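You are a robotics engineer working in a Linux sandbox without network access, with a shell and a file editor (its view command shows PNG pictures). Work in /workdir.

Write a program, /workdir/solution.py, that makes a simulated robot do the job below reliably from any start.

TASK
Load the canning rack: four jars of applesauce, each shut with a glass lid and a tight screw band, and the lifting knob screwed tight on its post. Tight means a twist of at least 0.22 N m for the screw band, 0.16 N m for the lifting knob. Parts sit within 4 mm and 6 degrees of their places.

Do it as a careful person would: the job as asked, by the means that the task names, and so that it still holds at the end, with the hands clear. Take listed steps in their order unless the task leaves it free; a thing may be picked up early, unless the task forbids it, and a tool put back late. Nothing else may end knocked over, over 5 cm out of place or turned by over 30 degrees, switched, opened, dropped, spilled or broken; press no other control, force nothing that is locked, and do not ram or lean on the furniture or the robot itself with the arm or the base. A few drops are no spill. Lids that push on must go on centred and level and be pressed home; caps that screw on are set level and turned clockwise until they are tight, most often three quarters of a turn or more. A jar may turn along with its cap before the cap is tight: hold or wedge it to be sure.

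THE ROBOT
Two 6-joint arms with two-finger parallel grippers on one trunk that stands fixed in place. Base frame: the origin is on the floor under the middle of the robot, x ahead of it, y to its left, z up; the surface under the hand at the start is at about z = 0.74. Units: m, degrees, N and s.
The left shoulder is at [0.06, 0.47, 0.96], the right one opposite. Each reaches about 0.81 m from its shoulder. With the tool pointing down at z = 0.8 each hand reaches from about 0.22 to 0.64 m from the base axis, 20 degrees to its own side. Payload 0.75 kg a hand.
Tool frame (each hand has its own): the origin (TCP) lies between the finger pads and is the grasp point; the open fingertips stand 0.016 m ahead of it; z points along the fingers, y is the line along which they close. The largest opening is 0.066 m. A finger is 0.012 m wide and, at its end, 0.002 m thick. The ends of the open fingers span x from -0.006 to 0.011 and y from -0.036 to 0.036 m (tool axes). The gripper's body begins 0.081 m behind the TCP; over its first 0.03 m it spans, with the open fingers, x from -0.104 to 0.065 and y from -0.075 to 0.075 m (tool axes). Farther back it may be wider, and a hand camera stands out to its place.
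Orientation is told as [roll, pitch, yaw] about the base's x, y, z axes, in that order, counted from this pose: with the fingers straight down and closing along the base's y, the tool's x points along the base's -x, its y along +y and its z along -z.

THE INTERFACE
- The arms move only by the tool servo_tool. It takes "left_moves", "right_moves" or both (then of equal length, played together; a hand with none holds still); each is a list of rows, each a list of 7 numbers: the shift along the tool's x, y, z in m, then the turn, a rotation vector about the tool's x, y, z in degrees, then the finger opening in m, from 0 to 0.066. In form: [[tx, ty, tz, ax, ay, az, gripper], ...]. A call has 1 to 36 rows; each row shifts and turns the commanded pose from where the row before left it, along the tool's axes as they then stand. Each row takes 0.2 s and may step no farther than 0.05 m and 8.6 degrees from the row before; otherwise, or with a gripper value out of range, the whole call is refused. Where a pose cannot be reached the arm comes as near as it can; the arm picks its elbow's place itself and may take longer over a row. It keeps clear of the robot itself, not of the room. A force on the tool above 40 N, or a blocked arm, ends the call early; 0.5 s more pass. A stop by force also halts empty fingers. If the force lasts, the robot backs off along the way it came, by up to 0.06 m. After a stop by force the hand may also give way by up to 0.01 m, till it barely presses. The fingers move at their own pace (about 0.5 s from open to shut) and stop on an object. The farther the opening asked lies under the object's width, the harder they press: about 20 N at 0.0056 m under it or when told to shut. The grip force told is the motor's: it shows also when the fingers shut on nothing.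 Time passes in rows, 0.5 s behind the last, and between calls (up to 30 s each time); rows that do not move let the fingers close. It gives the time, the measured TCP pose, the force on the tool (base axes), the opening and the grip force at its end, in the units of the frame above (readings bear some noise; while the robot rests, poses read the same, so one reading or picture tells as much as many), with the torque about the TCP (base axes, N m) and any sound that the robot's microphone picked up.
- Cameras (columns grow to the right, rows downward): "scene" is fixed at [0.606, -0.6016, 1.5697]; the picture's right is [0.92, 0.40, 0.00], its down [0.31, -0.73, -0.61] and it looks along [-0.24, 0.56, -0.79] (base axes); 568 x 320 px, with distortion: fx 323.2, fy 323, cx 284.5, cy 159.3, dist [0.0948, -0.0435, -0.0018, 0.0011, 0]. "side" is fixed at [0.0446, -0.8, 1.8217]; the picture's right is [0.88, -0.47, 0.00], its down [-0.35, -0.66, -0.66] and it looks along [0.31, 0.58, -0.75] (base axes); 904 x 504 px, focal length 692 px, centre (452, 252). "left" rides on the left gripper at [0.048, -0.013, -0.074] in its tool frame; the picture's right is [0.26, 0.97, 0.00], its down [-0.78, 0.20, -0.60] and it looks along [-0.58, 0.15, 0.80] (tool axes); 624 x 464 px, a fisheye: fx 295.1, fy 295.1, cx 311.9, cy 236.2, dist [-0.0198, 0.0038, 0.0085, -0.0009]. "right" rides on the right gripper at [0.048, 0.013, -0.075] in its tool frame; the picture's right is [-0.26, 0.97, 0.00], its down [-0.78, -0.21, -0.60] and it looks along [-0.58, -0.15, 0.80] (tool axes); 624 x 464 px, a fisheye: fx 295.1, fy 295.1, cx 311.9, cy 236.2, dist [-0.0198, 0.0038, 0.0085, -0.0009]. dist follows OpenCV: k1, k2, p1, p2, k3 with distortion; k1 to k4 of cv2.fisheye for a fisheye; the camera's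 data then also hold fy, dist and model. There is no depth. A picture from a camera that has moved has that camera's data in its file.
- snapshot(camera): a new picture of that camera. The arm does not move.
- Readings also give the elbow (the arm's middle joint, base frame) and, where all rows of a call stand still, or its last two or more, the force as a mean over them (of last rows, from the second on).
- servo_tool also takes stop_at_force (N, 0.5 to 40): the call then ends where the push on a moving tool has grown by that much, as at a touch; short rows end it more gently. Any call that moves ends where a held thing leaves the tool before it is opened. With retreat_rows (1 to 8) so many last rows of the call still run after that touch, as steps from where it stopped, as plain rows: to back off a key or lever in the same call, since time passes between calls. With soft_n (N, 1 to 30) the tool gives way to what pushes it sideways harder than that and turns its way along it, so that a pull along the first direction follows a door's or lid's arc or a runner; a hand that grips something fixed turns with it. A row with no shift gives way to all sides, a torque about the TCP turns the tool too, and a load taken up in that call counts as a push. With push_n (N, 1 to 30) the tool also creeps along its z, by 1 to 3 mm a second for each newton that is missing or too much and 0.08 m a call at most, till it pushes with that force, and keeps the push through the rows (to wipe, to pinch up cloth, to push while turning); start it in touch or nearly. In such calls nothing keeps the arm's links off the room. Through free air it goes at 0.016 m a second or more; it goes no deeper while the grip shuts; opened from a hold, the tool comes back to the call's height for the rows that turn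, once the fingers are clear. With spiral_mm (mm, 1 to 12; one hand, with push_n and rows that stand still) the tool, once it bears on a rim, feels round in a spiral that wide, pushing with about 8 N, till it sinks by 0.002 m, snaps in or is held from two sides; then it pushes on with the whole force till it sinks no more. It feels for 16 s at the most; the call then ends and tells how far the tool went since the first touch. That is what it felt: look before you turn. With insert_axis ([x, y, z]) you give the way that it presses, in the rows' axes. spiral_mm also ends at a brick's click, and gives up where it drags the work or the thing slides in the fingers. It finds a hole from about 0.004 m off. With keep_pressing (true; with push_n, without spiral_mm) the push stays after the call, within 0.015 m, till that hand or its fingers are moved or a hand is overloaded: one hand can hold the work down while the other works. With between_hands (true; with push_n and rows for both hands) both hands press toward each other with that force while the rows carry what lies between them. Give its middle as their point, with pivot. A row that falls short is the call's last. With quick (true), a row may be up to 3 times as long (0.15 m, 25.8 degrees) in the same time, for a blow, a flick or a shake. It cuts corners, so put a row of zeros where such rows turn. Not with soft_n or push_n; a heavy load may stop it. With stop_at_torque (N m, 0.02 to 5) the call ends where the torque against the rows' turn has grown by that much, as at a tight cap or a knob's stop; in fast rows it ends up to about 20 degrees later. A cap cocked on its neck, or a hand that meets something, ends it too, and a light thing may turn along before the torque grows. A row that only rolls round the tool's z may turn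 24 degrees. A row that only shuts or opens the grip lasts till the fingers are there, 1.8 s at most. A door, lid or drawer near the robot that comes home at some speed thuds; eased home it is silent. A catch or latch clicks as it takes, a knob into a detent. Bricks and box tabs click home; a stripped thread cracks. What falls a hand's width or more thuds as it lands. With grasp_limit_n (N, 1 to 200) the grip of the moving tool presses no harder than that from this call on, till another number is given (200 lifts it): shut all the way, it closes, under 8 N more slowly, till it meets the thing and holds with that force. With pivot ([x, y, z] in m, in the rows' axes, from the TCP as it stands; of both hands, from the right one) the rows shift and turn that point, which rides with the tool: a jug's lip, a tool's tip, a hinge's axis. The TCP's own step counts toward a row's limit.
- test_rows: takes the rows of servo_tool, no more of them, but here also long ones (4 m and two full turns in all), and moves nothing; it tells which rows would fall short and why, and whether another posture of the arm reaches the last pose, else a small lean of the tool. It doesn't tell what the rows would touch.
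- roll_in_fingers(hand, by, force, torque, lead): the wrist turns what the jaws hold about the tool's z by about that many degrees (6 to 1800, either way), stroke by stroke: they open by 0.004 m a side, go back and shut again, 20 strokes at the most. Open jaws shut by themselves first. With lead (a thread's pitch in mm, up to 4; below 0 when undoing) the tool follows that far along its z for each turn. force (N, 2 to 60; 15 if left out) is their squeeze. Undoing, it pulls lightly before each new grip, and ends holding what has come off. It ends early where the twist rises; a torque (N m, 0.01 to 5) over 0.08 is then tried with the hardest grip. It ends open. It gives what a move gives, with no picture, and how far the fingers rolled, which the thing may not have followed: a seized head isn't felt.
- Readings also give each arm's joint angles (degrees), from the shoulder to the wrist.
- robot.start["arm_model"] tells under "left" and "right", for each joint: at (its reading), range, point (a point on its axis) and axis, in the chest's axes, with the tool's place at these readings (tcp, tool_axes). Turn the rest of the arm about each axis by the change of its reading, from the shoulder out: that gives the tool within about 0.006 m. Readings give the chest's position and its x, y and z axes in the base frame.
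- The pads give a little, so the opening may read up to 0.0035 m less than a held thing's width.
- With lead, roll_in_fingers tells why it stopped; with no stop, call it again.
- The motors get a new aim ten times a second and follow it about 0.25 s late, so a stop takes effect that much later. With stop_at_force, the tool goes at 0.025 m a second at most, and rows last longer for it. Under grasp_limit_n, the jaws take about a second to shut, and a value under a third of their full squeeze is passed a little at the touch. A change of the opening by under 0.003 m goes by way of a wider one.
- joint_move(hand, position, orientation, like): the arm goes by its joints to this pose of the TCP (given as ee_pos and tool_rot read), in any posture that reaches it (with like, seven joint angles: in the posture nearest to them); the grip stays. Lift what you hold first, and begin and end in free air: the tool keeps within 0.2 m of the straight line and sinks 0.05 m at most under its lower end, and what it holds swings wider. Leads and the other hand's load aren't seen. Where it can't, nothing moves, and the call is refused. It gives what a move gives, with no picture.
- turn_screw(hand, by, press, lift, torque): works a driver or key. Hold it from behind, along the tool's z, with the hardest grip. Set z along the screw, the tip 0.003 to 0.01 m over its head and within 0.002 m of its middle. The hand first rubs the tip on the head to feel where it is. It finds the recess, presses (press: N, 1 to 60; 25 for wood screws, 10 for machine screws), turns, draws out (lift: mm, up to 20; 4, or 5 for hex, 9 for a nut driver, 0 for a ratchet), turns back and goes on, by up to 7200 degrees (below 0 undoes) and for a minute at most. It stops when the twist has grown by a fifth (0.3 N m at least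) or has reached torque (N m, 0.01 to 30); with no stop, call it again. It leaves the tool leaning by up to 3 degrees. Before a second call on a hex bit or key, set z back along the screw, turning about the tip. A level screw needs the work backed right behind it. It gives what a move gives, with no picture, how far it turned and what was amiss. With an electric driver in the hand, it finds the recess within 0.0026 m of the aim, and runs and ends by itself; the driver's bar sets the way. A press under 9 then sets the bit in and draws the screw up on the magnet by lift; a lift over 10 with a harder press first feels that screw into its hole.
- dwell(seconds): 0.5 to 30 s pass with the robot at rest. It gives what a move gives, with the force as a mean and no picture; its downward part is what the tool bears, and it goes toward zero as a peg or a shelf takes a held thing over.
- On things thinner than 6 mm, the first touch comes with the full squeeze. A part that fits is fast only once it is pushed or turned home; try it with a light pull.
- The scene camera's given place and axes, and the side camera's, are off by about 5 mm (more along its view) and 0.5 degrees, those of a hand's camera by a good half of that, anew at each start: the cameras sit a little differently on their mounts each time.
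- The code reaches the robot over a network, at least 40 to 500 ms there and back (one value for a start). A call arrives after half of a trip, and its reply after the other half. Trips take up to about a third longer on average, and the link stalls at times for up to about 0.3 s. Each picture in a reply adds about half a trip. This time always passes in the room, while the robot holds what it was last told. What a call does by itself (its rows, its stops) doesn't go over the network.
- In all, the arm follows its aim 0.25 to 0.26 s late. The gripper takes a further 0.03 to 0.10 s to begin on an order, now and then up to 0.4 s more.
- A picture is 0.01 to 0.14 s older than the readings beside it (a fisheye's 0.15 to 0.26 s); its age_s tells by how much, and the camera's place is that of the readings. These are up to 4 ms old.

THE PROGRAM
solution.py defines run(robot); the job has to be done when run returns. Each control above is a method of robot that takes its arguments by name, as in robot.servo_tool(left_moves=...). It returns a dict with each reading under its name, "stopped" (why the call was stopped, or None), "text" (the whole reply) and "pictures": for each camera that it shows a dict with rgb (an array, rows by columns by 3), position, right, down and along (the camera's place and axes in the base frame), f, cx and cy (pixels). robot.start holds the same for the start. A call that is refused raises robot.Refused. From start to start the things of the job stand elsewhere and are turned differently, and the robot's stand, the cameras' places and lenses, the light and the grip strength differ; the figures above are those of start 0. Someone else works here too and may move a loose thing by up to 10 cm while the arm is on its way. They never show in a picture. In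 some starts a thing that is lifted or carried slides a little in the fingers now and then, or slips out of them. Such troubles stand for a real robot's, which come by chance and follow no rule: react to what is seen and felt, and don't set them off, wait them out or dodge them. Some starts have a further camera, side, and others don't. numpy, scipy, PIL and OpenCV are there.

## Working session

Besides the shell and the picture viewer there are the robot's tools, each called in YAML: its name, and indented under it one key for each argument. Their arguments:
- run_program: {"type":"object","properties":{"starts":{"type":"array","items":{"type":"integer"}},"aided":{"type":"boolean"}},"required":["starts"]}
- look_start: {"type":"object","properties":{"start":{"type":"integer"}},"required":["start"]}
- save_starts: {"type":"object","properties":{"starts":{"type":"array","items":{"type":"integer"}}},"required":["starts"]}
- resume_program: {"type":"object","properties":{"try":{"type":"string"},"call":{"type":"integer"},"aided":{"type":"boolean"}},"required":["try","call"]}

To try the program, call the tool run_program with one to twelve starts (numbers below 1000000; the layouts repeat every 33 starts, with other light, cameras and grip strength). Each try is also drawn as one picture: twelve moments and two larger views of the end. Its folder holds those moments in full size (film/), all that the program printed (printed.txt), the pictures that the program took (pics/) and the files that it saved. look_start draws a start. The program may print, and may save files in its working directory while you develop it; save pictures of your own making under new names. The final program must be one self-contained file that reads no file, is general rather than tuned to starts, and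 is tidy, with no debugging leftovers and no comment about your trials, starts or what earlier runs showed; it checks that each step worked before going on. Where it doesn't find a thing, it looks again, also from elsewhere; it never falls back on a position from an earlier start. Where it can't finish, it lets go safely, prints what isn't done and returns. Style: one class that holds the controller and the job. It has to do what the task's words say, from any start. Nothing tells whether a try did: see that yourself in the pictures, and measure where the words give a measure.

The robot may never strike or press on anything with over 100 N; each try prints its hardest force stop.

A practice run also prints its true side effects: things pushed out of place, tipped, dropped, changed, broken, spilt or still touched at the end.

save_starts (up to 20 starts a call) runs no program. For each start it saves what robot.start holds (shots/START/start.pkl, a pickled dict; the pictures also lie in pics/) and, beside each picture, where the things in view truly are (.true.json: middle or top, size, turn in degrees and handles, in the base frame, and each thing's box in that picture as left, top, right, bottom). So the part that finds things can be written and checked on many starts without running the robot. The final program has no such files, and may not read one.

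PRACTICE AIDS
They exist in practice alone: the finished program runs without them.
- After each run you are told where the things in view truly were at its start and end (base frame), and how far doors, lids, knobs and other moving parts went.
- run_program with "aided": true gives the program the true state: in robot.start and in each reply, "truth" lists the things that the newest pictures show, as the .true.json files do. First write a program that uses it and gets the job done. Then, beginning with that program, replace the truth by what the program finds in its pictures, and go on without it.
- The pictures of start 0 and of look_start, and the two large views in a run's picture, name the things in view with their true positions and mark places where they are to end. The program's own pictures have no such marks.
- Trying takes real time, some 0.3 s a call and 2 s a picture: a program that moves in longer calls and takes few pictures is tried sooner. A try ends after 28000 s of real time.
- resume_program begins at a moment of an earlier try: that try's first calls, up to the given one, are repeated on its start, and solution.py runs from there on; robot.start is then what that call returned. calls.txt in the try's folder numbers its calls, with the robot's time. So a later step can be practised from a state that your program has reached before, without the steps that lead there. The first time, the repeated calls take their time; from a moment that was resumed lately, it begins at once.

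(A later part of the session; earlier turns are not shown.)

```bash
cd /workdir && wc -l src/*.py dev.py && cat src/a_geom.py
```

```text
  168 src/a_geom.py
  377 src/b_vision.py
  963 src/c_job.py
   91 dev.py
 1599 total
"""Shut four jars with lid and band, load them into the canning rack and screw on its knob.

The hand cameras find everything. The first round of pictures also calibrates both arms, so that
every pose below is a true pose and not a motor reading. The job then runs as a loop that picks its
next step from what was last seen; a step that fails is left safely and planned again.
"""
from itertools import product
from types import SimpleNamespace as Record

import cv2
import numpy as np
from scipy.ndimage import map_coordinates
from scipy.optimize import least_squares
from scipy.spatial.transform import Rotation

X, Y, Z = np.eye(3)
TABLE = 0.74
# The front edge and the top of the platform that bears the arms.
PLATFORM = 0.175, 0.833
SIDE = {"left": 1, "right": -1}

# The arms. Joint angles are in degrees: waist, shoulder, elbow, forearm roll, wrist pitch and roll.
DOWN = np.diag([-1.0, 1.0, -1.0])
UPPER_ARM, FOREARM, HAND = 0.3059, 0.300, 0.1997
OPEN = 0.066
# An arm's error: six joint offsets, the shift of its base (mm) and two tilts of its camera.
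ERROR_MEAN = np.array([0, -0.88, 0.49, 0, 0, 0, -1.3, 0, -1.5, 0, 0])
ERROR_MODES = np.diag([0.2, 0.3, 0.3, 2.5, 1.4, 2.5, 2.0, 1.6, 1.8, 0.2, 0.2])
ERROR_MODES[[0, 7, 6], [3, 3, 4]] = -0.82, -1.3, 3.8


def turn(vector):
    """Rotation matrices of rotation vectors given in degrees."""
    vector = np.asarray(vector, float)
    matrices = Rotation.from_rotvec(vector.reshape(-1, 3), degrees=True).as_matrix()
    return matrices.reshape(vector.shape + (3,))


def about(axis, angle):
    return turn(np.multiply.outer(angle, axis))


def turn_of(matrix):
    return Rotation.from_matrix(matrix).as_rotvec(degrees=True)


def length(vector):
    return np.linalg.norm(vector, axis=-1)


def unit(vector):
    return vector / (length(vector)[..., None] + 1e-12)


def wrap(angle):
    return (angle + 180) % 360 - 180


def lean_of(axis):
    return np.degrees(np.arctan2(length(axis[:2]), axis[2]))


def leaning(axis):
    """The smallest rotation that takes the vertical to this axis."""
    return turn(unit(np.cross(Z, axis)) * lean_of(axis))


def shoulder(hand):
    return np.array([0.06, 0.47 * SIDE[hand], 0.9602])


def nearer_hand(point):
    return "left" if point[1] > 0 else "right"


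def bearing(hand, point):
    offset = point - shoulder(hand)
    return np.degrees(np.arctan2(offset[..., 1], offset[..., 0]))


def pointing(yaw, tilt=0.0):
    """Tool axes with the fingers closing level, tilted forward from straight down."""
    return about(Z, yaw) @ about(-Y, tilt) @ DOWN


def forward(hand, q):
    """Tool position and axes at these joint angles."""
    waist = about(Z, q[..., 0])
    upper = waist @ about(Y, q[..., 1] - 90)
    fore = upper @ about(Y, q[..., 2])
    wrist = fore @ about(X, q[..., 3]) @ about(Y, q[..., 4]) @ about(X, q[..., 5])
    position = shoulder(hand) + UPPER_ARM * upper[..., 0] + FOREARM * fore[..., 0] + HAND * wrist[..., 0]
    return position, wrist[..., ::-1] * [-1, 1, 1]


def inverse(hand, position, axes, bend=1):
    """Joint angles for a tool pose, with the wrist bent down (bend 1) or up (bend -1)."""
    arm = position - HAND * axes[..., 2] - shoulder(hand)
    span = length(arm)
    elbow = np.arccos(np.clip((span**2 - UPPER_ARM**2 - FOREARM**2) / (2 * UPPER_ARM * FOREARM), -1, 1))
    rise = np.arcsin(arm[..., 2] / span) + np.arctan2(FOREARM * np.sin(elbow), UPPER_ARM + FOREARM * np.cos(elbow))
    waist = np.arctan2(arm[..., 1], arm[..., 0])
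    fore = about(Z, np.degrees(waist)) @ about(Y, np.degrees(elbow - rise))
    m = fore.swapaxes(-1, -2) @ (axes[..., ::-1] * [1, 1, -1])
    wrist = (np.arctan2(bend * m[..., 1, 0], -bend * m[..., 2, 0]),
             bend * np.arccos(np.clip(m[..., 0, 0], -1, 1)),
             np.arctan2(bend * m[..., 0, 1], bend * m[..., 0, 2]))
    return np.degrees(np.stack([waist, np.pi / 2 - rise, elbow, *wrist], -1))


def reachable(q):
    """Whether a posture keeps well off the joints' limits and the wrist's singularity."""
    return ((q > [-120, -30, 26, -70, 12, -150]) & (q < [120, 78, 140, 70, 120, 150])).all(-1)


def tipped(hand, position, axes, angle):
    """These axes, tilted further away from the shoulder."""
    return about(about(Z, bearing(hand, position)) @ -Y, angle) @ axes


def within_reach(hand, position, axes):
    """These axes, tipped as far as the arm needs to get there."""
    options = tipped(hand, position, axes, np.arange(70))
    return options[np.argmax(inverse(hand, position, options)[:, 2] > 24)]


def levers(q):
    """How far the upper arm, the forearm and the hand stand out against gravity."""
    return np.sin(np.radians(np.cumsum(q[..., [1, 2, 4]], -1)))


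def joint_error(q, error):
    """True joint angles less the read ones: fixed offsets and the links' sag."""
    sag = np.array([[0, 0.40, 0, 0, 0, 0], [0, 0.20, -0.26, 0, 0, 0], [0, 0.07, -0.09, 0, 0.2, 0]])
    return error[:6] + levers(q) @ sag


def true_pose(hand, q, error):
    position, axes = forward(hand, q + joint_error(q, error))
    return position + error[6:9] / 1000, axes


def friction_band(q):
    """Middle and half width of the band within which the joints trail their command."""
    load = levers(q) @ [0.55 * UPPER_ARM, 0.3 * FOREARM, 0.1 * HAND]
    low = np.array([-0.18, 2 * load, -0.1, -0.17, -0.28, -0.18])
    high = np.array([0.18, 0.8 + 9 * load, 0.95, 0.17, 0.28, 0.18])
    return (high + low) / 2, (high - low) / 2


def hand_points(opening):
    """Points on the fingers and on the gripper's body, in the tool frame."""
    points = []
    for back in np.arange(0, 0.09, 0.0125):
        outer = opening / 2 + min(0.002 + 0.48 * back, 0.042)
        points += [(x, side * y, 0.016 - back) for x in (-0.006 - 0.25 * back, 0.011 + 0.17 * back)
                   for y in (opening / 2, outer) for side in (1, -1)]
    for z in (-0.081, -0.111):
        points += [(x, y, z) for x in (-0.035, 0, 0.035) for y in np.linspace(-0.075, 0.075, 7)]
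        points += [(x, y, z) for x in (-0.104, -0.082, -0.06, 0.05, 0.065) for y in (-0.027, 0, 0.027)]
    points += product((-0.035, 0.035), (-0.03, 0, 0.03), (-0.14, -0.17, -0.2, -0.23))
    return np.array(points + [(0.053, y, -0.07) for y in (-0.018, 0.018)])


def placed(points, position, axes):
    """Points of a frame, for each of its poses."""
    return points @ axes.swapaxes(-1, -2) + position[..., None, :]
```

```bash
cd /workdir && sed -n 1,520p src/c_job.py
```

```text
# Poses are given for the left hand and mirrored for the right one. A viewpoint is x, y, z, tilt and turn outward.
PARK = np.array([0.27, 0.42, 1.0])
VIEWPOINTS = [(0.46, 0.30, 1.0, -25, -75), (0.54, 0.26, 0.94, -25, -75), (0.54, 0.30, 1.0, 20, -25),
              (0.58, 0.26, 1.0, 20, 25), (0.50, 0.26, 1.0, -25, 75), (0.46, 0.26, 0.94, -25, 0),
              (0.30, 0.18, 1.0, -25, -25), (0.34, 0.06, 1.0, 0, 25)]
# Where a thing lies in the tool frame when the camera looks at it: ahead of the fingers, or beside what they hold.
AHEAD, BESIDE = np.array([0.022, 0, 0.07]), np.array([0.041, 0, 0.082])
# Leans of the hand with which it looks again where glare hides a thing.
GLANCES = np.array([(0, 0, 0), (0, 18, 0), (20, 0, 0), (-20, 0, 0)])
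# Leans of the hand from which it measures a lid's slant.
GAUGE_LEANS = np.array([(25, 0, 0), (-25, 0, 0), (0, 0, 0)])
# The stances in which a hand may hold a thing: turns from the arm's bearing, and tilts.
YAWS, TILTS = np.meshgrid(np.arange(-120, 121, 10), np.arange(0, 51, 5))
UPRIGHT_REACH = 0.56
WRIST_RANGE = 160
# The left hand holds a hanging jar this far above its foot, and waits for it this far back.
SIDE_HOLD, STANDOFF = 0.028, 0.09
MAX_FAILURES = 14
# Twists (N m) read at the wrist, friction included: enough where the fingers can give no more, and plenty.
TWISTS = {"shut": (0.28, 0.38), "knob": (0.22, 0.30)}
# Where a part is tried in turn when it does not sink into its place.
SEARCH = np.array([(0, 0, 0), (0, 0, 0), (-2, 0, 0), (0, -2, 0), (2, 0, 0), (0, 2, 0)]) / 1000


def grip_pose(kind, at, axes, yaw, tilt):
    """The tool pose that holds a part in this stance."""
    part = PARTS[kind]
    tool = axes @ pointing(yaw, tilt)
    sin, cos = np.sin(np.radians(tilt)), np.cos(np.radians(tilt))
    lead = 0.007 * sin if kind in ("shut", "knob") else 0.004 + 0.003 * sin
    point = np.stack([lead, 0 * lead, 0.016 - (part.depth - (0.011 - lead) * sin) / cos], -1)
    return at + part.hold * axes[:, 2] - (tool @ point[..., None])[..., 0], tool


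def jaws_for(kind):
    return min(OPEN, PARTS[kind].width + 0.018)


def top_of(thing):
    return thing.at + Z * PARTS[thing.kind].height


def seat(base, offset, sink, slack, cost=0.0):
    """A place for a part's foot, which goes with its base. The part sinks into it, but for some slack."""
    return Record(base=base, offset=offset, sink=sink, slack=slack, cost=cost)


def on_table(at, cost=0.0):
    return seat(Record(kind="table", at=at, axes=np.eye(3)), np.zeros(3), 0.005, 0.005, cost)


def place_of(goal):
    return goal.base.at + goal.base.axes @ goal.offset


def distance_to_line(points, start, end):
    share = np.clip((points - start) @ (end - start) / ((end - start) @ (end - start) + 1e-12), 0, 1)
    return length((points - start - share[..., None] * (end - start))[..., :2])


class CanningJob:
    """The controller and the job. A step that cannot go on raises RuntimeError."""

    def __init__(self, robot):
        self.robot, self.reading = robot, robot.start
        self.arms = {hand: Record(error=ERROR_MEAN, opening=OPEN, held=None, parked=False) for hand in SIDE}
        for hand, arm in self.arms.items():
            picture = robot.start["pictures"][hand]
            position, axes = forward(hand, self.joints(hand))
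            arm.camera = Record(eye=(picture["position"] - position) @ axes, dist=np.array(picture["dist"]),
                                axes=axes.T @ np.transpose([picture[name] for name in ("right", "down", "along")]),
                                focal=np.array([picture["f"], picture["fy"]]),
                                centre=np.array([picture["cx"], picture["cy"]]))
            self.resync(hand)
        self.things, self.obstacles, self.rack, self.hoist = [], [], None, None
        self.ground = np.zeros(CELLS.shape[:2], bool)
        self.calibrated = self.rack_found = self.knob_on = self.knob_tight = False
        self.chance = np.random.default_rng(0)

    # Moving an arm

    def joints(self, hand):
        axes = Rotation.from_euler("xyz", self.reading[hand + "_tool_rot"], degrees=True).as_matrix() @ DOWN
        bend = 1 if self.reading[hand + "_joint angles"][5] > 0 else -1
        return inverse(hand, np.array(self.reading[hand + "_ee_pos"]), axes, bend)

    def pose(self, hand):
        return true_pose(hand, self.joints(hand), self.arms[hand].error)

    def upright(self, hand):
        """The tool's axes, set to point straight down."""
        axes = self.pose(hand)[1]
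        return leaning(-axes[:, 2]).T @ axes

    def posture(self, hand, position, axes, bend=None):
        """The joint readings at which the tool truly has this pose."""
        error = self.arms[hand].error
        q = inverse(hand, position - error[6:9] / 1000, axes, bend or np.sign(self.joints(hand)[4]))
        return q - joint_error(q, error)

    def resync(self, hand, q=None):
        """Take the command to lie in the middle of the friction band round a posture."""
        arm = self.arms[hand]
        arm.bias, arm.play = np.zeros(6), np.zeros(6)
        arm.command = self.command_for(hand, self.joints(hand) if q is None else q, 0)

    def command_for(self, hand, q, play):
        middle, half = friction_band(q)
        position, axes = forward(hand, q - middle + play * half)
        bias = self.arms[hand].bias
        return position - bias[:3], turn(-bias[3:]) @ axes

    def rows_to(self, hand, position, axes):
        arm = self.arms[hand]
        (start, posed), arm.command = arm.command, (position, axes)
        twist = turn_of(posed.T @ axes)
        count = int(max(length(position - start) / 0.049, length(twist) / 8.5)) + 1
        return [[*(position - start) / count @ posed @ turn(twist * i / count), *twist / count, arm.opening]
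                for i in range(count)]

    def send(self, hand, rows, **limits):
        """Play rows; tells whether a rising twist has ended them."""
        for first in range(0, len(rows), 36):
            moves = {hand + "_moves": np.array(rows[first:first + 36], float).tolist()}
            self.reading = self.robot.servo_tool(**moves, **limits)
            stopped = self.reading["stopped"] or "out of reach" in self.reading["text"] and "a pose is out of reach"
            if stopped:
                self.resync(hand)
                if "torque" in stopped and "stop_at_torque" in limits:
                    return True
                raise RuntimeError(stopped)
        return False

    def follow(self, hand, postures, learn=0.0):
        """Lead the joints through their friction along some postures, and learn a share of the final miss."""
        arm, last, rows = self.arms[hand], self.joints(hand), []
        arm.parked = False
        for q in postures:
            arm.play = np.clip(arm.play + (q - last) / 0.06, -1, 1)
            if not rows:
                rows += self.rows_to(hand, *self.command_for(hand, last, arm.play))
            rows, last = rows + self.rows_to(hand, *self.command_for(hand, q, arm.play)), q
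        rows += [[0] * 6 + [arm.opening]] * 2 + self.rows_to(hand, *self.command_for(hand, last, 0))
        self.send(hand, rows)
        (position, axes), (goal, posed) = forward(hand, self.joints(hand)), forward(hand, last)
        limit = np.repeat([0.02, 3.5], 3)
        arm.bias = np.clip(arm.bias + learn * np.append(position - goal, turn_of(axes @ posed.T)), -limit, limit)

    def move(self, hand, position, axes, step=0.02):
        """Go in a straight line, and ease into its end."""
        start, posed = self.pose(hand)
        twist = turn_of(posed.T @ axes)
        count = int(max(length(position - start) / step, length(twist) / 6)) + 1
        shares = np.append(np.arange(1, count), [count - 0.4, count - 0.12, count])[:, None] / count
        self.follow(hand, self.posture(hand, start + shares * (position - start), posed @ turn(shares * twist)))

    def settle(self, hand, position, axes, tolerance, back=0.012 * Z):
        """Come to a pose from the same side, again and again, until the hand rests close enough to it."""
        q = self.posture(hand, position, axes)
        away = self.posture(hand, position + back, axes) - q
        away = np.where(away < -0.05, -1, 1) * np.maximum(abs(away), [0.5, 0.8, 0.8, 1, 1, 1])
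        for learn in (0.9, 0.7, 0.6, 0.5, 0.5, 0.5):
            self.follow(hand, q + np.outer([1, 1, 0.7, 0.4, 0.15, 0], away), learn)
            miss = self.pose(hand)[0] - position
            if length(np.cross(miss, unit(back))) < tolerance and length(miss) < 0.003:
                return

    def lower(self, hand, position, axes):
        """Go down to a pose, with a light push if the hand sticks; tells how far above it the hand rests."""
        self.move(hand, position, axes, 0.003)
        short = self.pose(hand)[0][2] - position[2]
        if short > 0.0015:
            self.move(hand, position - Z * min(short, 0.004), axes, 0.003)
        return self.pose(hand)[0][2] - position[2]

    def roll(self, hand, angle, step=24, **limits):
        """Turn the wrist, clockwise from above; tells whether a rising twist has stopped it."""
        arm, count = self.arms[hand], int(abs(angle) / step) + 1
        arm.command = arm.command[0], arm.command[1] @ about(Z, angle)
        return self.send(hand, [[0, 0, 0, 0, 0, angle / count, arm.opening]] * count, **limits)

    def set_jaws(self, hand, opening, force=200):
        self.arms[hand].opening = opening
        self.send(hand, [[0] * 6 + [opening]] * 2, grasp_limit_n=force)

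    def width(self, hand):
        return self.reading[hand + "_grip_width"]

    def holds(self, hand, kind, slack=0.003):
        return self.arms[hand].opening == 0 and abs(self.width(hand) - PARTS[kind].width) < slack

    def grip(self, hand, kind, slack=0.003):
        self.set_jaws(hand, 0, 20 if kind == "lid" else 200)
        if not self.holds(hand, kind, slack):
            raise RuntimeError(f"the {hand} hand has missed the {kind}")

    def swing(self, hand, position, axes, bend):
        """Go by the joints, in free air; only so can the wrist bend the other way."""
        q = self.posture(hand, position, axes, bend)
        self.resync(hand, q)
        position, axes = self.arms[hand].command
        self.reading = self.robot.joint_move(
            hand=hand, position=position.tolist(), like=[-SIDE[hand] * q[0], q[1], 0, q[2], 0, q[4], 0],
            orientation=Rotation.from_matrix(axes @ DOWN).as_euler("xyz", degrees=True).tolist())
        if self.reading["stopped"]:
            self.resync(hand)
            raise RuntimeError(self.reading["stopped"])

    # Keeping clear

    def gap(self, points, without=()):
        """How far each set of points stays from the platform and from the things on the table."""
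        solids = [(*thing.at[:2], PARTS[thing.kind].radius, envelope(thing)[:, 2].max())
                  for thing in self.things if not any(thing is other for other in without)]
        if self.rack and not any(self.rack is other for other in without):
            solids += [(*self.rack.at[:2], RACK_RADIUS, TABLE + WELL_RIM), (*self.rack.at[:2], 0.012, TABLE + POST_TOP)]
        solids = np.reshape(solids + self.obstacles, (-1, 4))
        low, high = points.reshape(-1, 3).min(0), points.reshape(-1, 3).max(0)
        away = length(np.clip(solids[:, :2], low[:2], high[:2]) - solids[:, :2]) - solids[:, 2]
        gaps = np.minimum(np.maximum(points[..., 0] - PLATFORM[0], points[..., 2] - PLATFORM[1]).min(-1), 0.05)
        for x, y, radius, top in solids[np.maximum(away, low[2] - solids[:, 3]) < 0.05]:
            beside = np.sqrt((points[..., 0] - x) ** 2 + (points[..., 1] - y) ** 2) - radius
            gaps = np.minimum(gaps, np.maximum(beside, points[..., 2] - top).min(-1))
        return gaps

    def is_clear(self, hand, position, axes):
        """Whether the hand and its load are well clear of everything in all these poses."""
        arm = self.arms[hand]
        points = hand_points(arm.opening or self.width(hand))
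        points = placed(np.vstack([points, envelope(arm.held)]) if arm.held else points, position, axes)
        return points[..., 2].min() > TABLE + 0.022 and self.gap(points).min() > (0.013 if arm.held else 0.018)

    def route(self, hand, position, axes):
        """Postures that go up, across and down, as low as is clear; a jar rather goes round things than over."""
        arm, ends = self.arms[hand], (self.pose(hand), (position, axes))

        def raised(end, height):
            point = np.append(end[0][:2], max(height, end[0][2]))
            return self.posture(hand, point, within_reach(hand, point, end[1]))

        low = min(end[0][2] for end in ends)
        if not arm.held and length((position - ends[0][0])[:2]) > 0.1:
            low = max(low, TABLE + POST_TOP + 0.035)
        aside = unit(np.cross(Z, position - ends[0][0]))
        bulges = (0, 0.04, -0.04, 0.08, -0.08) if arm.held and arm.held.kind in JARS else (0,)
        for level, bulge in product(np.arange(low, max(low + 0.01, 1.05), 0.012), bulges):
            first, last = (raised(end, level) for end in ends)
            middle, posed = true_pose(hand, (first + last) / 2, arm.error)
            via = middle + bulge * aside
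            if bulge and on_map(ring_mean(np.float32(self.ground), 0, 0.05), via[None]) < 0.6:
                continue
            sweep = length(position - ends[0][0]) / (0.028 if arm.held else 0.04), abs(last - first).max() / 7
            share = np.linspace(0, 1, int(max(sweep) + 30 * abs(bulge)) + 3)[:, None]
            curve = self.posture(hand, via, within_reach(hand, via, posed)) - (first + last) / 2
            across = first + share * (last - first) + 4 * share * (1 - share) * curve
            if self.is_clear(hand, *true_pose(hand, across, arm.error)):
                break
        up, down = ([raised(end, height) for height in np.arange(end[0][2], level, 0.02)] for end in ends)
        return [*up[1:], *across, *down[::-1]]

    def travel(self, hand, position, axes):
        self.follow(hand, self.route(hand, position, axes))

    def park(self, hand):
        if not self.arms[hand].parked:
            position = PARK * [1, SIDE[hand], 1]
            axes = pointing(bearing(hand, position))
            if self.joints(hand)[4] > 0:
                self.travel(hand, position, axes)
            self.swing(hand, position, axes, 1)
            self.arms[hand].parked = True

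    def use(self, hand):
        """Make room for one hand by parking the other."""
        self.park("left" if hand == "right" else "right")

    # Seeing

    def snapshot(self, hand):
        rgb = self.robot.snapshot(camera=hand)["pictures"][hand]["rgb"]
        return Record(hand=hand, rgb=rgb, q=self.joints(hand), opening=self.width(hand))

    def close_view(self, shot):
        """A picture as a view in the tool frame."""
        arm = self.arms[shot.hand]
        view = Record(**vars(shot), **vars(arm.camera), shades=shades(shot.rgb, arm.table))
        rows, columns = np.indices(shot.rgb.shape[:2])
        view.clear = np.float32(np.hypot(columns - view.centre[0], rows - view.centre[1]) < 1.03 * view.focal[0])
        view.clear[:3] = view.clear[-3:] = view.clear[:, :3] = view.clear[:, -3:] = 0
        return view

    def view_of(self, shot):
        """A picture as a view in the base frame, less the fingers and what they hold, which is measured anew."""
        arm, view = self.arms[shot.hand], self.close_view(shot)
        hide_fingers(view, shot.opening)
        if arm.held:
            fit = trace_part(view, arm.held.kind, arm.held.at, arm.held.axes, (0.003, 0.0007, 0.003), 4, (16, 10))
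            arm.held.seen = fit.score > 0.5
            if arm.held.seen:
                arm.held.at, arm.held.axes = fit.at, fit.axes
            hide(view, envelope(arm.held, 0.002))
        position, axes = true_pose(shot.hand, shot.q, arm.error)
        axes = axes @ turn([*arm.error[9:], 0])
        view.tool, view.eye, view.axes = (position, axes), position + axes @ view.eye, axes @ view.axes
        return view

    def less_jars(self, view):
        """A view in which the jars and the knob count as hidden too."""
        view = Record(**{**vars(view), "clear": view.clear.copy()})
        for thing in self.known(*JARS, "knob"):
            if (envelope(thing) - view.eye).dot(view.axes[:, 2]).min() > 0:
                hide(view, envelope(thing, 0.002))
        return view

    def note(self, view):
        """Bring the table's map and the list of things up to date."""
        bare = cv2.erode(view.shades["bare"], np.ones((3, 3))) * view.clear
        self.ground |= from_above(view, 0, bare)[0] > 0.9
        for thing in self.things:
            part = PARTS[thing.kind]
            shown = shade_round(view, "bare", placed(ring(0.83 * part.radius, part.mark), thing.at, thing.axes))
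            if shown.sum() > 60 and length(thing.at - view.eye) < 0.4:
                self.forget(thing)
        if length(self.rack.at - view.eye) < 0.5:
            self.rack_found &= shade_round(self.less_jars(view), "bare", ring(0.092, PLATE) + self.rack.at).sum() < 14
        for found in detect(view):
            same = [thing for thing in self.things if length((thing.at - found.at)[:2]) < 0.025
                    and (thing.kind == found.kind or {thing.kind, found.kind} <= set(JARS))]
            if same:
                self.update(same[0], found, view)
            elif self.is_new(found, view):
                self.things.append(found)

    def update(self, thing, found, view):
        """Take in another sighting of a thing. What a jar bears is only believed from close above."""
        moved = length((thing.at - found.at)[:2]) > 0.01
        if (thing.kind, found.kind) == ("shut", "banded"):
            found.kind = "shut"
        if found.kind != thing.kind and (found.range > 0.3 or lean_of(view.eye - top_of(found)) > 35):
            return
        if thing.gauged and not moved:
            found.at = trace_part(view, "lid", thing.at, thing.axes, (0.003, 0.003, 0.0002), 0.2).at
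            found.axes, found.gauged = thing.axes, True
        found.sightings += thing.sightings
        if found.range < max(0.22, thing.range) or moved:
            vars(thing).update(vars(found))
        thing.sightings, thing.view = found.sightings, view

    def forget(self, thing):
        self.things = [other for other in self.things if other is not thing]

    def knows(self, thing):
        return any(thing is other for other in self.things)

    def known(self, *kinds):
        """The things of these kinds that have been seen more than once, or from close by."""
        return [thing for thing in self.things if thing.kind in kinds and (thing.sightings > 1 or thing.range < 0.22)]

    def is_new(self, found, view):
        """Whether a sighting that fits no known thing is believed.

        Nothing is seen through a jar, and only its sauce, seen from the side, tells a capped jar from a loose cap.
        """
        sight = top_of(found) - view.eye
        passes = [view.eye + sight * (TABLE + z - view.eye[2]) / sight[2] for z in (0.05, 0.075)]
        return (all(distance_to_line(jar.at, *passes) > 0.025 for jar in self.known(*JARS))
                and (found.kind in LOOSE or lean_of(-sight) > 28))

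    def look(self, hand):
        view = self.view_of(self.snapshot(hand))
        self.note(view)
        return view

    def look_at(self, hand, point, axes, offset):
        """Look with the point at this place in the tool frame, or from as much higher as is clear."""
        for extra in range(0, 60, 3):
            posed = tipped(hand, point, axes, extra)
            position = point - posed @ offset
            while not self.is_clear(hand, position, posed):
                position = position + Z * 0.006
            if inverse(hand, position, posed)[2] > 30:
                break
        self.travel(hand, position, posed)
        return self.look(hand)

    def inspect(self, hand, thing, axes, offset):
        """Measure a thing from close by. If it is not seen from other sides either, it is forgotten."""
        kind = thing.kind
        for lean in GLANCES:
            view = self.look_at(hand, top_of(thing), axes @ turn(lean), offset + Z * 0.0015 * length(lean))
            if not self.knows(thing):
                break
            if thing.view is view and thing.kind != kind:
                raise RuntimeError(f"the {kind} has turned out to be a {thing.kind} one")
            if thing.view is view:
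                return
        self.forget(thing)
        raise RuntimeError(f"the {kind} is not where it was")

    def gauge(self, hand, lid):
        """Measure how high and how level a lid lies."""
        self.use(hand)
        self.set_jaws(hand, OPEN)
        axes = pointing(bearing(hand, lid.at))
        views = [self.look_at(hand, top_of(lid), axes @ turn(lean), AHEAD) for lean in GAUGE_LEANS]
        fit = trace_lid(views, lid)
        if not self.knows(lid) or fit.score < 0.45:
            self.forget(lid)
            raise RuntimeError("the lid is not where it was")
        lid.at, lid.axes, lid.gauged = fit.at, leaning(fit.axes[:, 2]), True
        if lean_of(lid.axes[:, 2]) < 4:
            lid.axes = np.eye(3)

    def trace_rack(self, view):
        """Measure the rack, if a view shows enough of it; tells whether it has stayed near its place."""
        fit = trace([self.less_jars(view)], RACK_SHAPE, self.rack.at, self.rack.axes, (0.004, 0.004, 0.0007), 0.1, 4,
                    reaches=(14, 9, 5, 3, 3))
        if fit.score > 0.47 and fit.seen > 0.2:
            self.shift_rack(fit.at, fit.axes)
        elif fit.score < 0.3 and fit.seen > 0.4:
            self.rack_found = False
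        return self.rack_found

    def shift_rack(self, at, axes):
        """Give the rack a new pose, and with it all that it bears."""
        at, axes = np.append(at[:2], TABLE), about(Z, np.degrees(np.arctan2(axes[1, 0], axes[0, 0])))
        for thing in filter(self.in_rack, self.things):
            thing.at = at + axes @ self.rack.axes.T @ (thing.at - self.rack.at)
        self.rack.at, self.rack.axes, self.rack_found = at, axes, True

    def inspect_rack(self, hand):
        self.use(hand)
        axes = pointing(bearing(hand, self.rack.at))
        if not self.trace_rack(self.look_at(hand, self.rack.at, axes, np.array([0, 0, 0.16]))):
            raise RuntimeError("the rack is not where it was")

    def survey(self):
        """Look over the whole table with both hands, each time from slightly different places."""
        shots = []
        for hand in sorted(SIDE, key=lambda hand: SIDE[hand] * self.pose(hand)[0][1]):
            self.use(hand)
            for *position, tilt, outward in VIEWPOINTS:
                position = np.multiply(position, [1, SIDE[hand], 1])
                position[:2] += self.calibrated * self.chance.uniform(-0.03, 0.03, 2)
                self.travel(hand, position, pointing(bearing(hand, position) + SIDE[hand] * outward, tilt))
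                shots.append(self.snapshot(hand))
        if not self.calibrated:
            self.learn_arms(shots)
        views = [self.view_of(shot) for shot in shots]
        fit = find_rack(views)
        if fit.score < 0.45:
            raise RuntimeError("the rack is not found")
        self.rack = self.rack or Record(kind="rack", at=fit.at, axes=fit.axes)
        quarters = round(turn_of(fit.axes.T @ self.rack.axes)[2] / 90)
        self.shift_rack(fit.at, fit.axes @ about(Z, 90 * quarters))
        for view in views:
            self.note(view)
        self.things = [thing for thing in self.things if self.in_rack(thing) or any(thing.view is view for view in views)]
        self.rack_found = True
        for view, thing in product(views, self.things):
            hide(view, envelope(thing, 0.004))
        self.obstacles = find_obstacles(views, self.ground, self.footprints(0.02))

    def learn_arms(self, shots):
        """Learn from the first pictures how each camera sees the table, where it sits, and its arm's errors."""
        for hand, arm in self.arms.items():
            own = [shot for shot in shots if shot.hand == hand]
            arm.table = table_colour([shot.rgb for shot in own])
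            fits = [trace([self.close_view(shot)], finger_outlines(shot.opening), np.zeros(3), np.eye(3),
                          (0.01, 0.01, 0.006), 0.005, reaches=(16, 10, 6, 4, 3, 3)) for shot in own]
            arm.camera.eye = arm.camera.eye - np.median([fit.at for fit in fits], 0)
        for slack in (0.02, 0.008):
            sightings = [found for shot in shots for found in detect(self.view_of(shot), slack, LOOSE)]
            if len(sightings) < 10:
                raise RuntimeError("too little is seen on the table")
            for hand, error in calibrate(sightings).items():
                self.arms[hand].error = error
        self.calibrated = True

    # Planning

    def in_rack(self, thing):
        return length((thing.at - self.rack.at)[:2]) < RACK_RADIUS

    def footprints(self, margin):
        circles = [(*thing.at[:2], PARTS[thing.kind].radius + margin) for thing in self.things]
        return discs([(*self.rack.at[:2], RACK_RADIUS + margin), *circles])

    def table_room(self):
        """A map of how far each cell lies from the table's edges and from all that is not to be moved."""
        free = cv2.morphologyEx(np.uint8(self.ground | self.footprints(0.006)), cv2.MORPH_CLOSE, np.ones((7, 7)))
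        return cv2.distanceTransform(np.uint8(free & ~discs(self.obstacles)), cv2.DIST_L2, 5) * CELL

    def spots(self, thing, movable=()):
        """Places on the table where a thing could stand, and a cost for how cramped each one is."""
        cells = CELLS[::5, ::5].reshape(-1, 3)
        room = np.minimum(on_map(self.table_room(), cells), self.gap(cells[:, None], [thing, *movable]))
        room -= PARTS[thing.kind].radius
        return cells[room > 0.008], 200 * np.clip(0.022 - room[room > 0.008], 0, 1)

    def stance_costs(self, hand, kind, at, axes, without):
        """The cost of each stance for holding a part here; infinite where it is out of reach or not clear."""
        position, tool = grip_pose(kind, at, axes, bearing(hand, at) + YAWS, TILTS)
        low, high = inverse(hand, position, tool), inverse(hand, position + Z * 0.03, tool)
        usable = reachable(low) & reachable(high)
        costs = np.full(YAWS.shape, np.inf)
        if usable.any():
            points = hand_points(jaws_for(kind))
            body, points = points[:, 2] < -0.03, placed(points, position[usable], tool[usable])
            floor = TABLE + 0.004 * (1 - on_map(self.ground, points))
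            sunk = np.clip(floor - points[..., 2], 0, 1).max(1)
            gap = np.minimum(self.gap(points, without), points[:, body, 2].min(1) - TABLE)
            cost = TILTS[usable] / 12 + (YAWS[usable] / 50) ** 2 + np.clip((45 - high[usable, 2]) / 10, 0, 9) ** 2
            cost += np.clip((0.014 - gap) / 0.005, 0, 9) ** 2 + sunk * 700
            costs[usable] = np.where(gap > 0.001, cost, np.inf)
        return costs

    def plan(self, thing, goals, upright=False):
```

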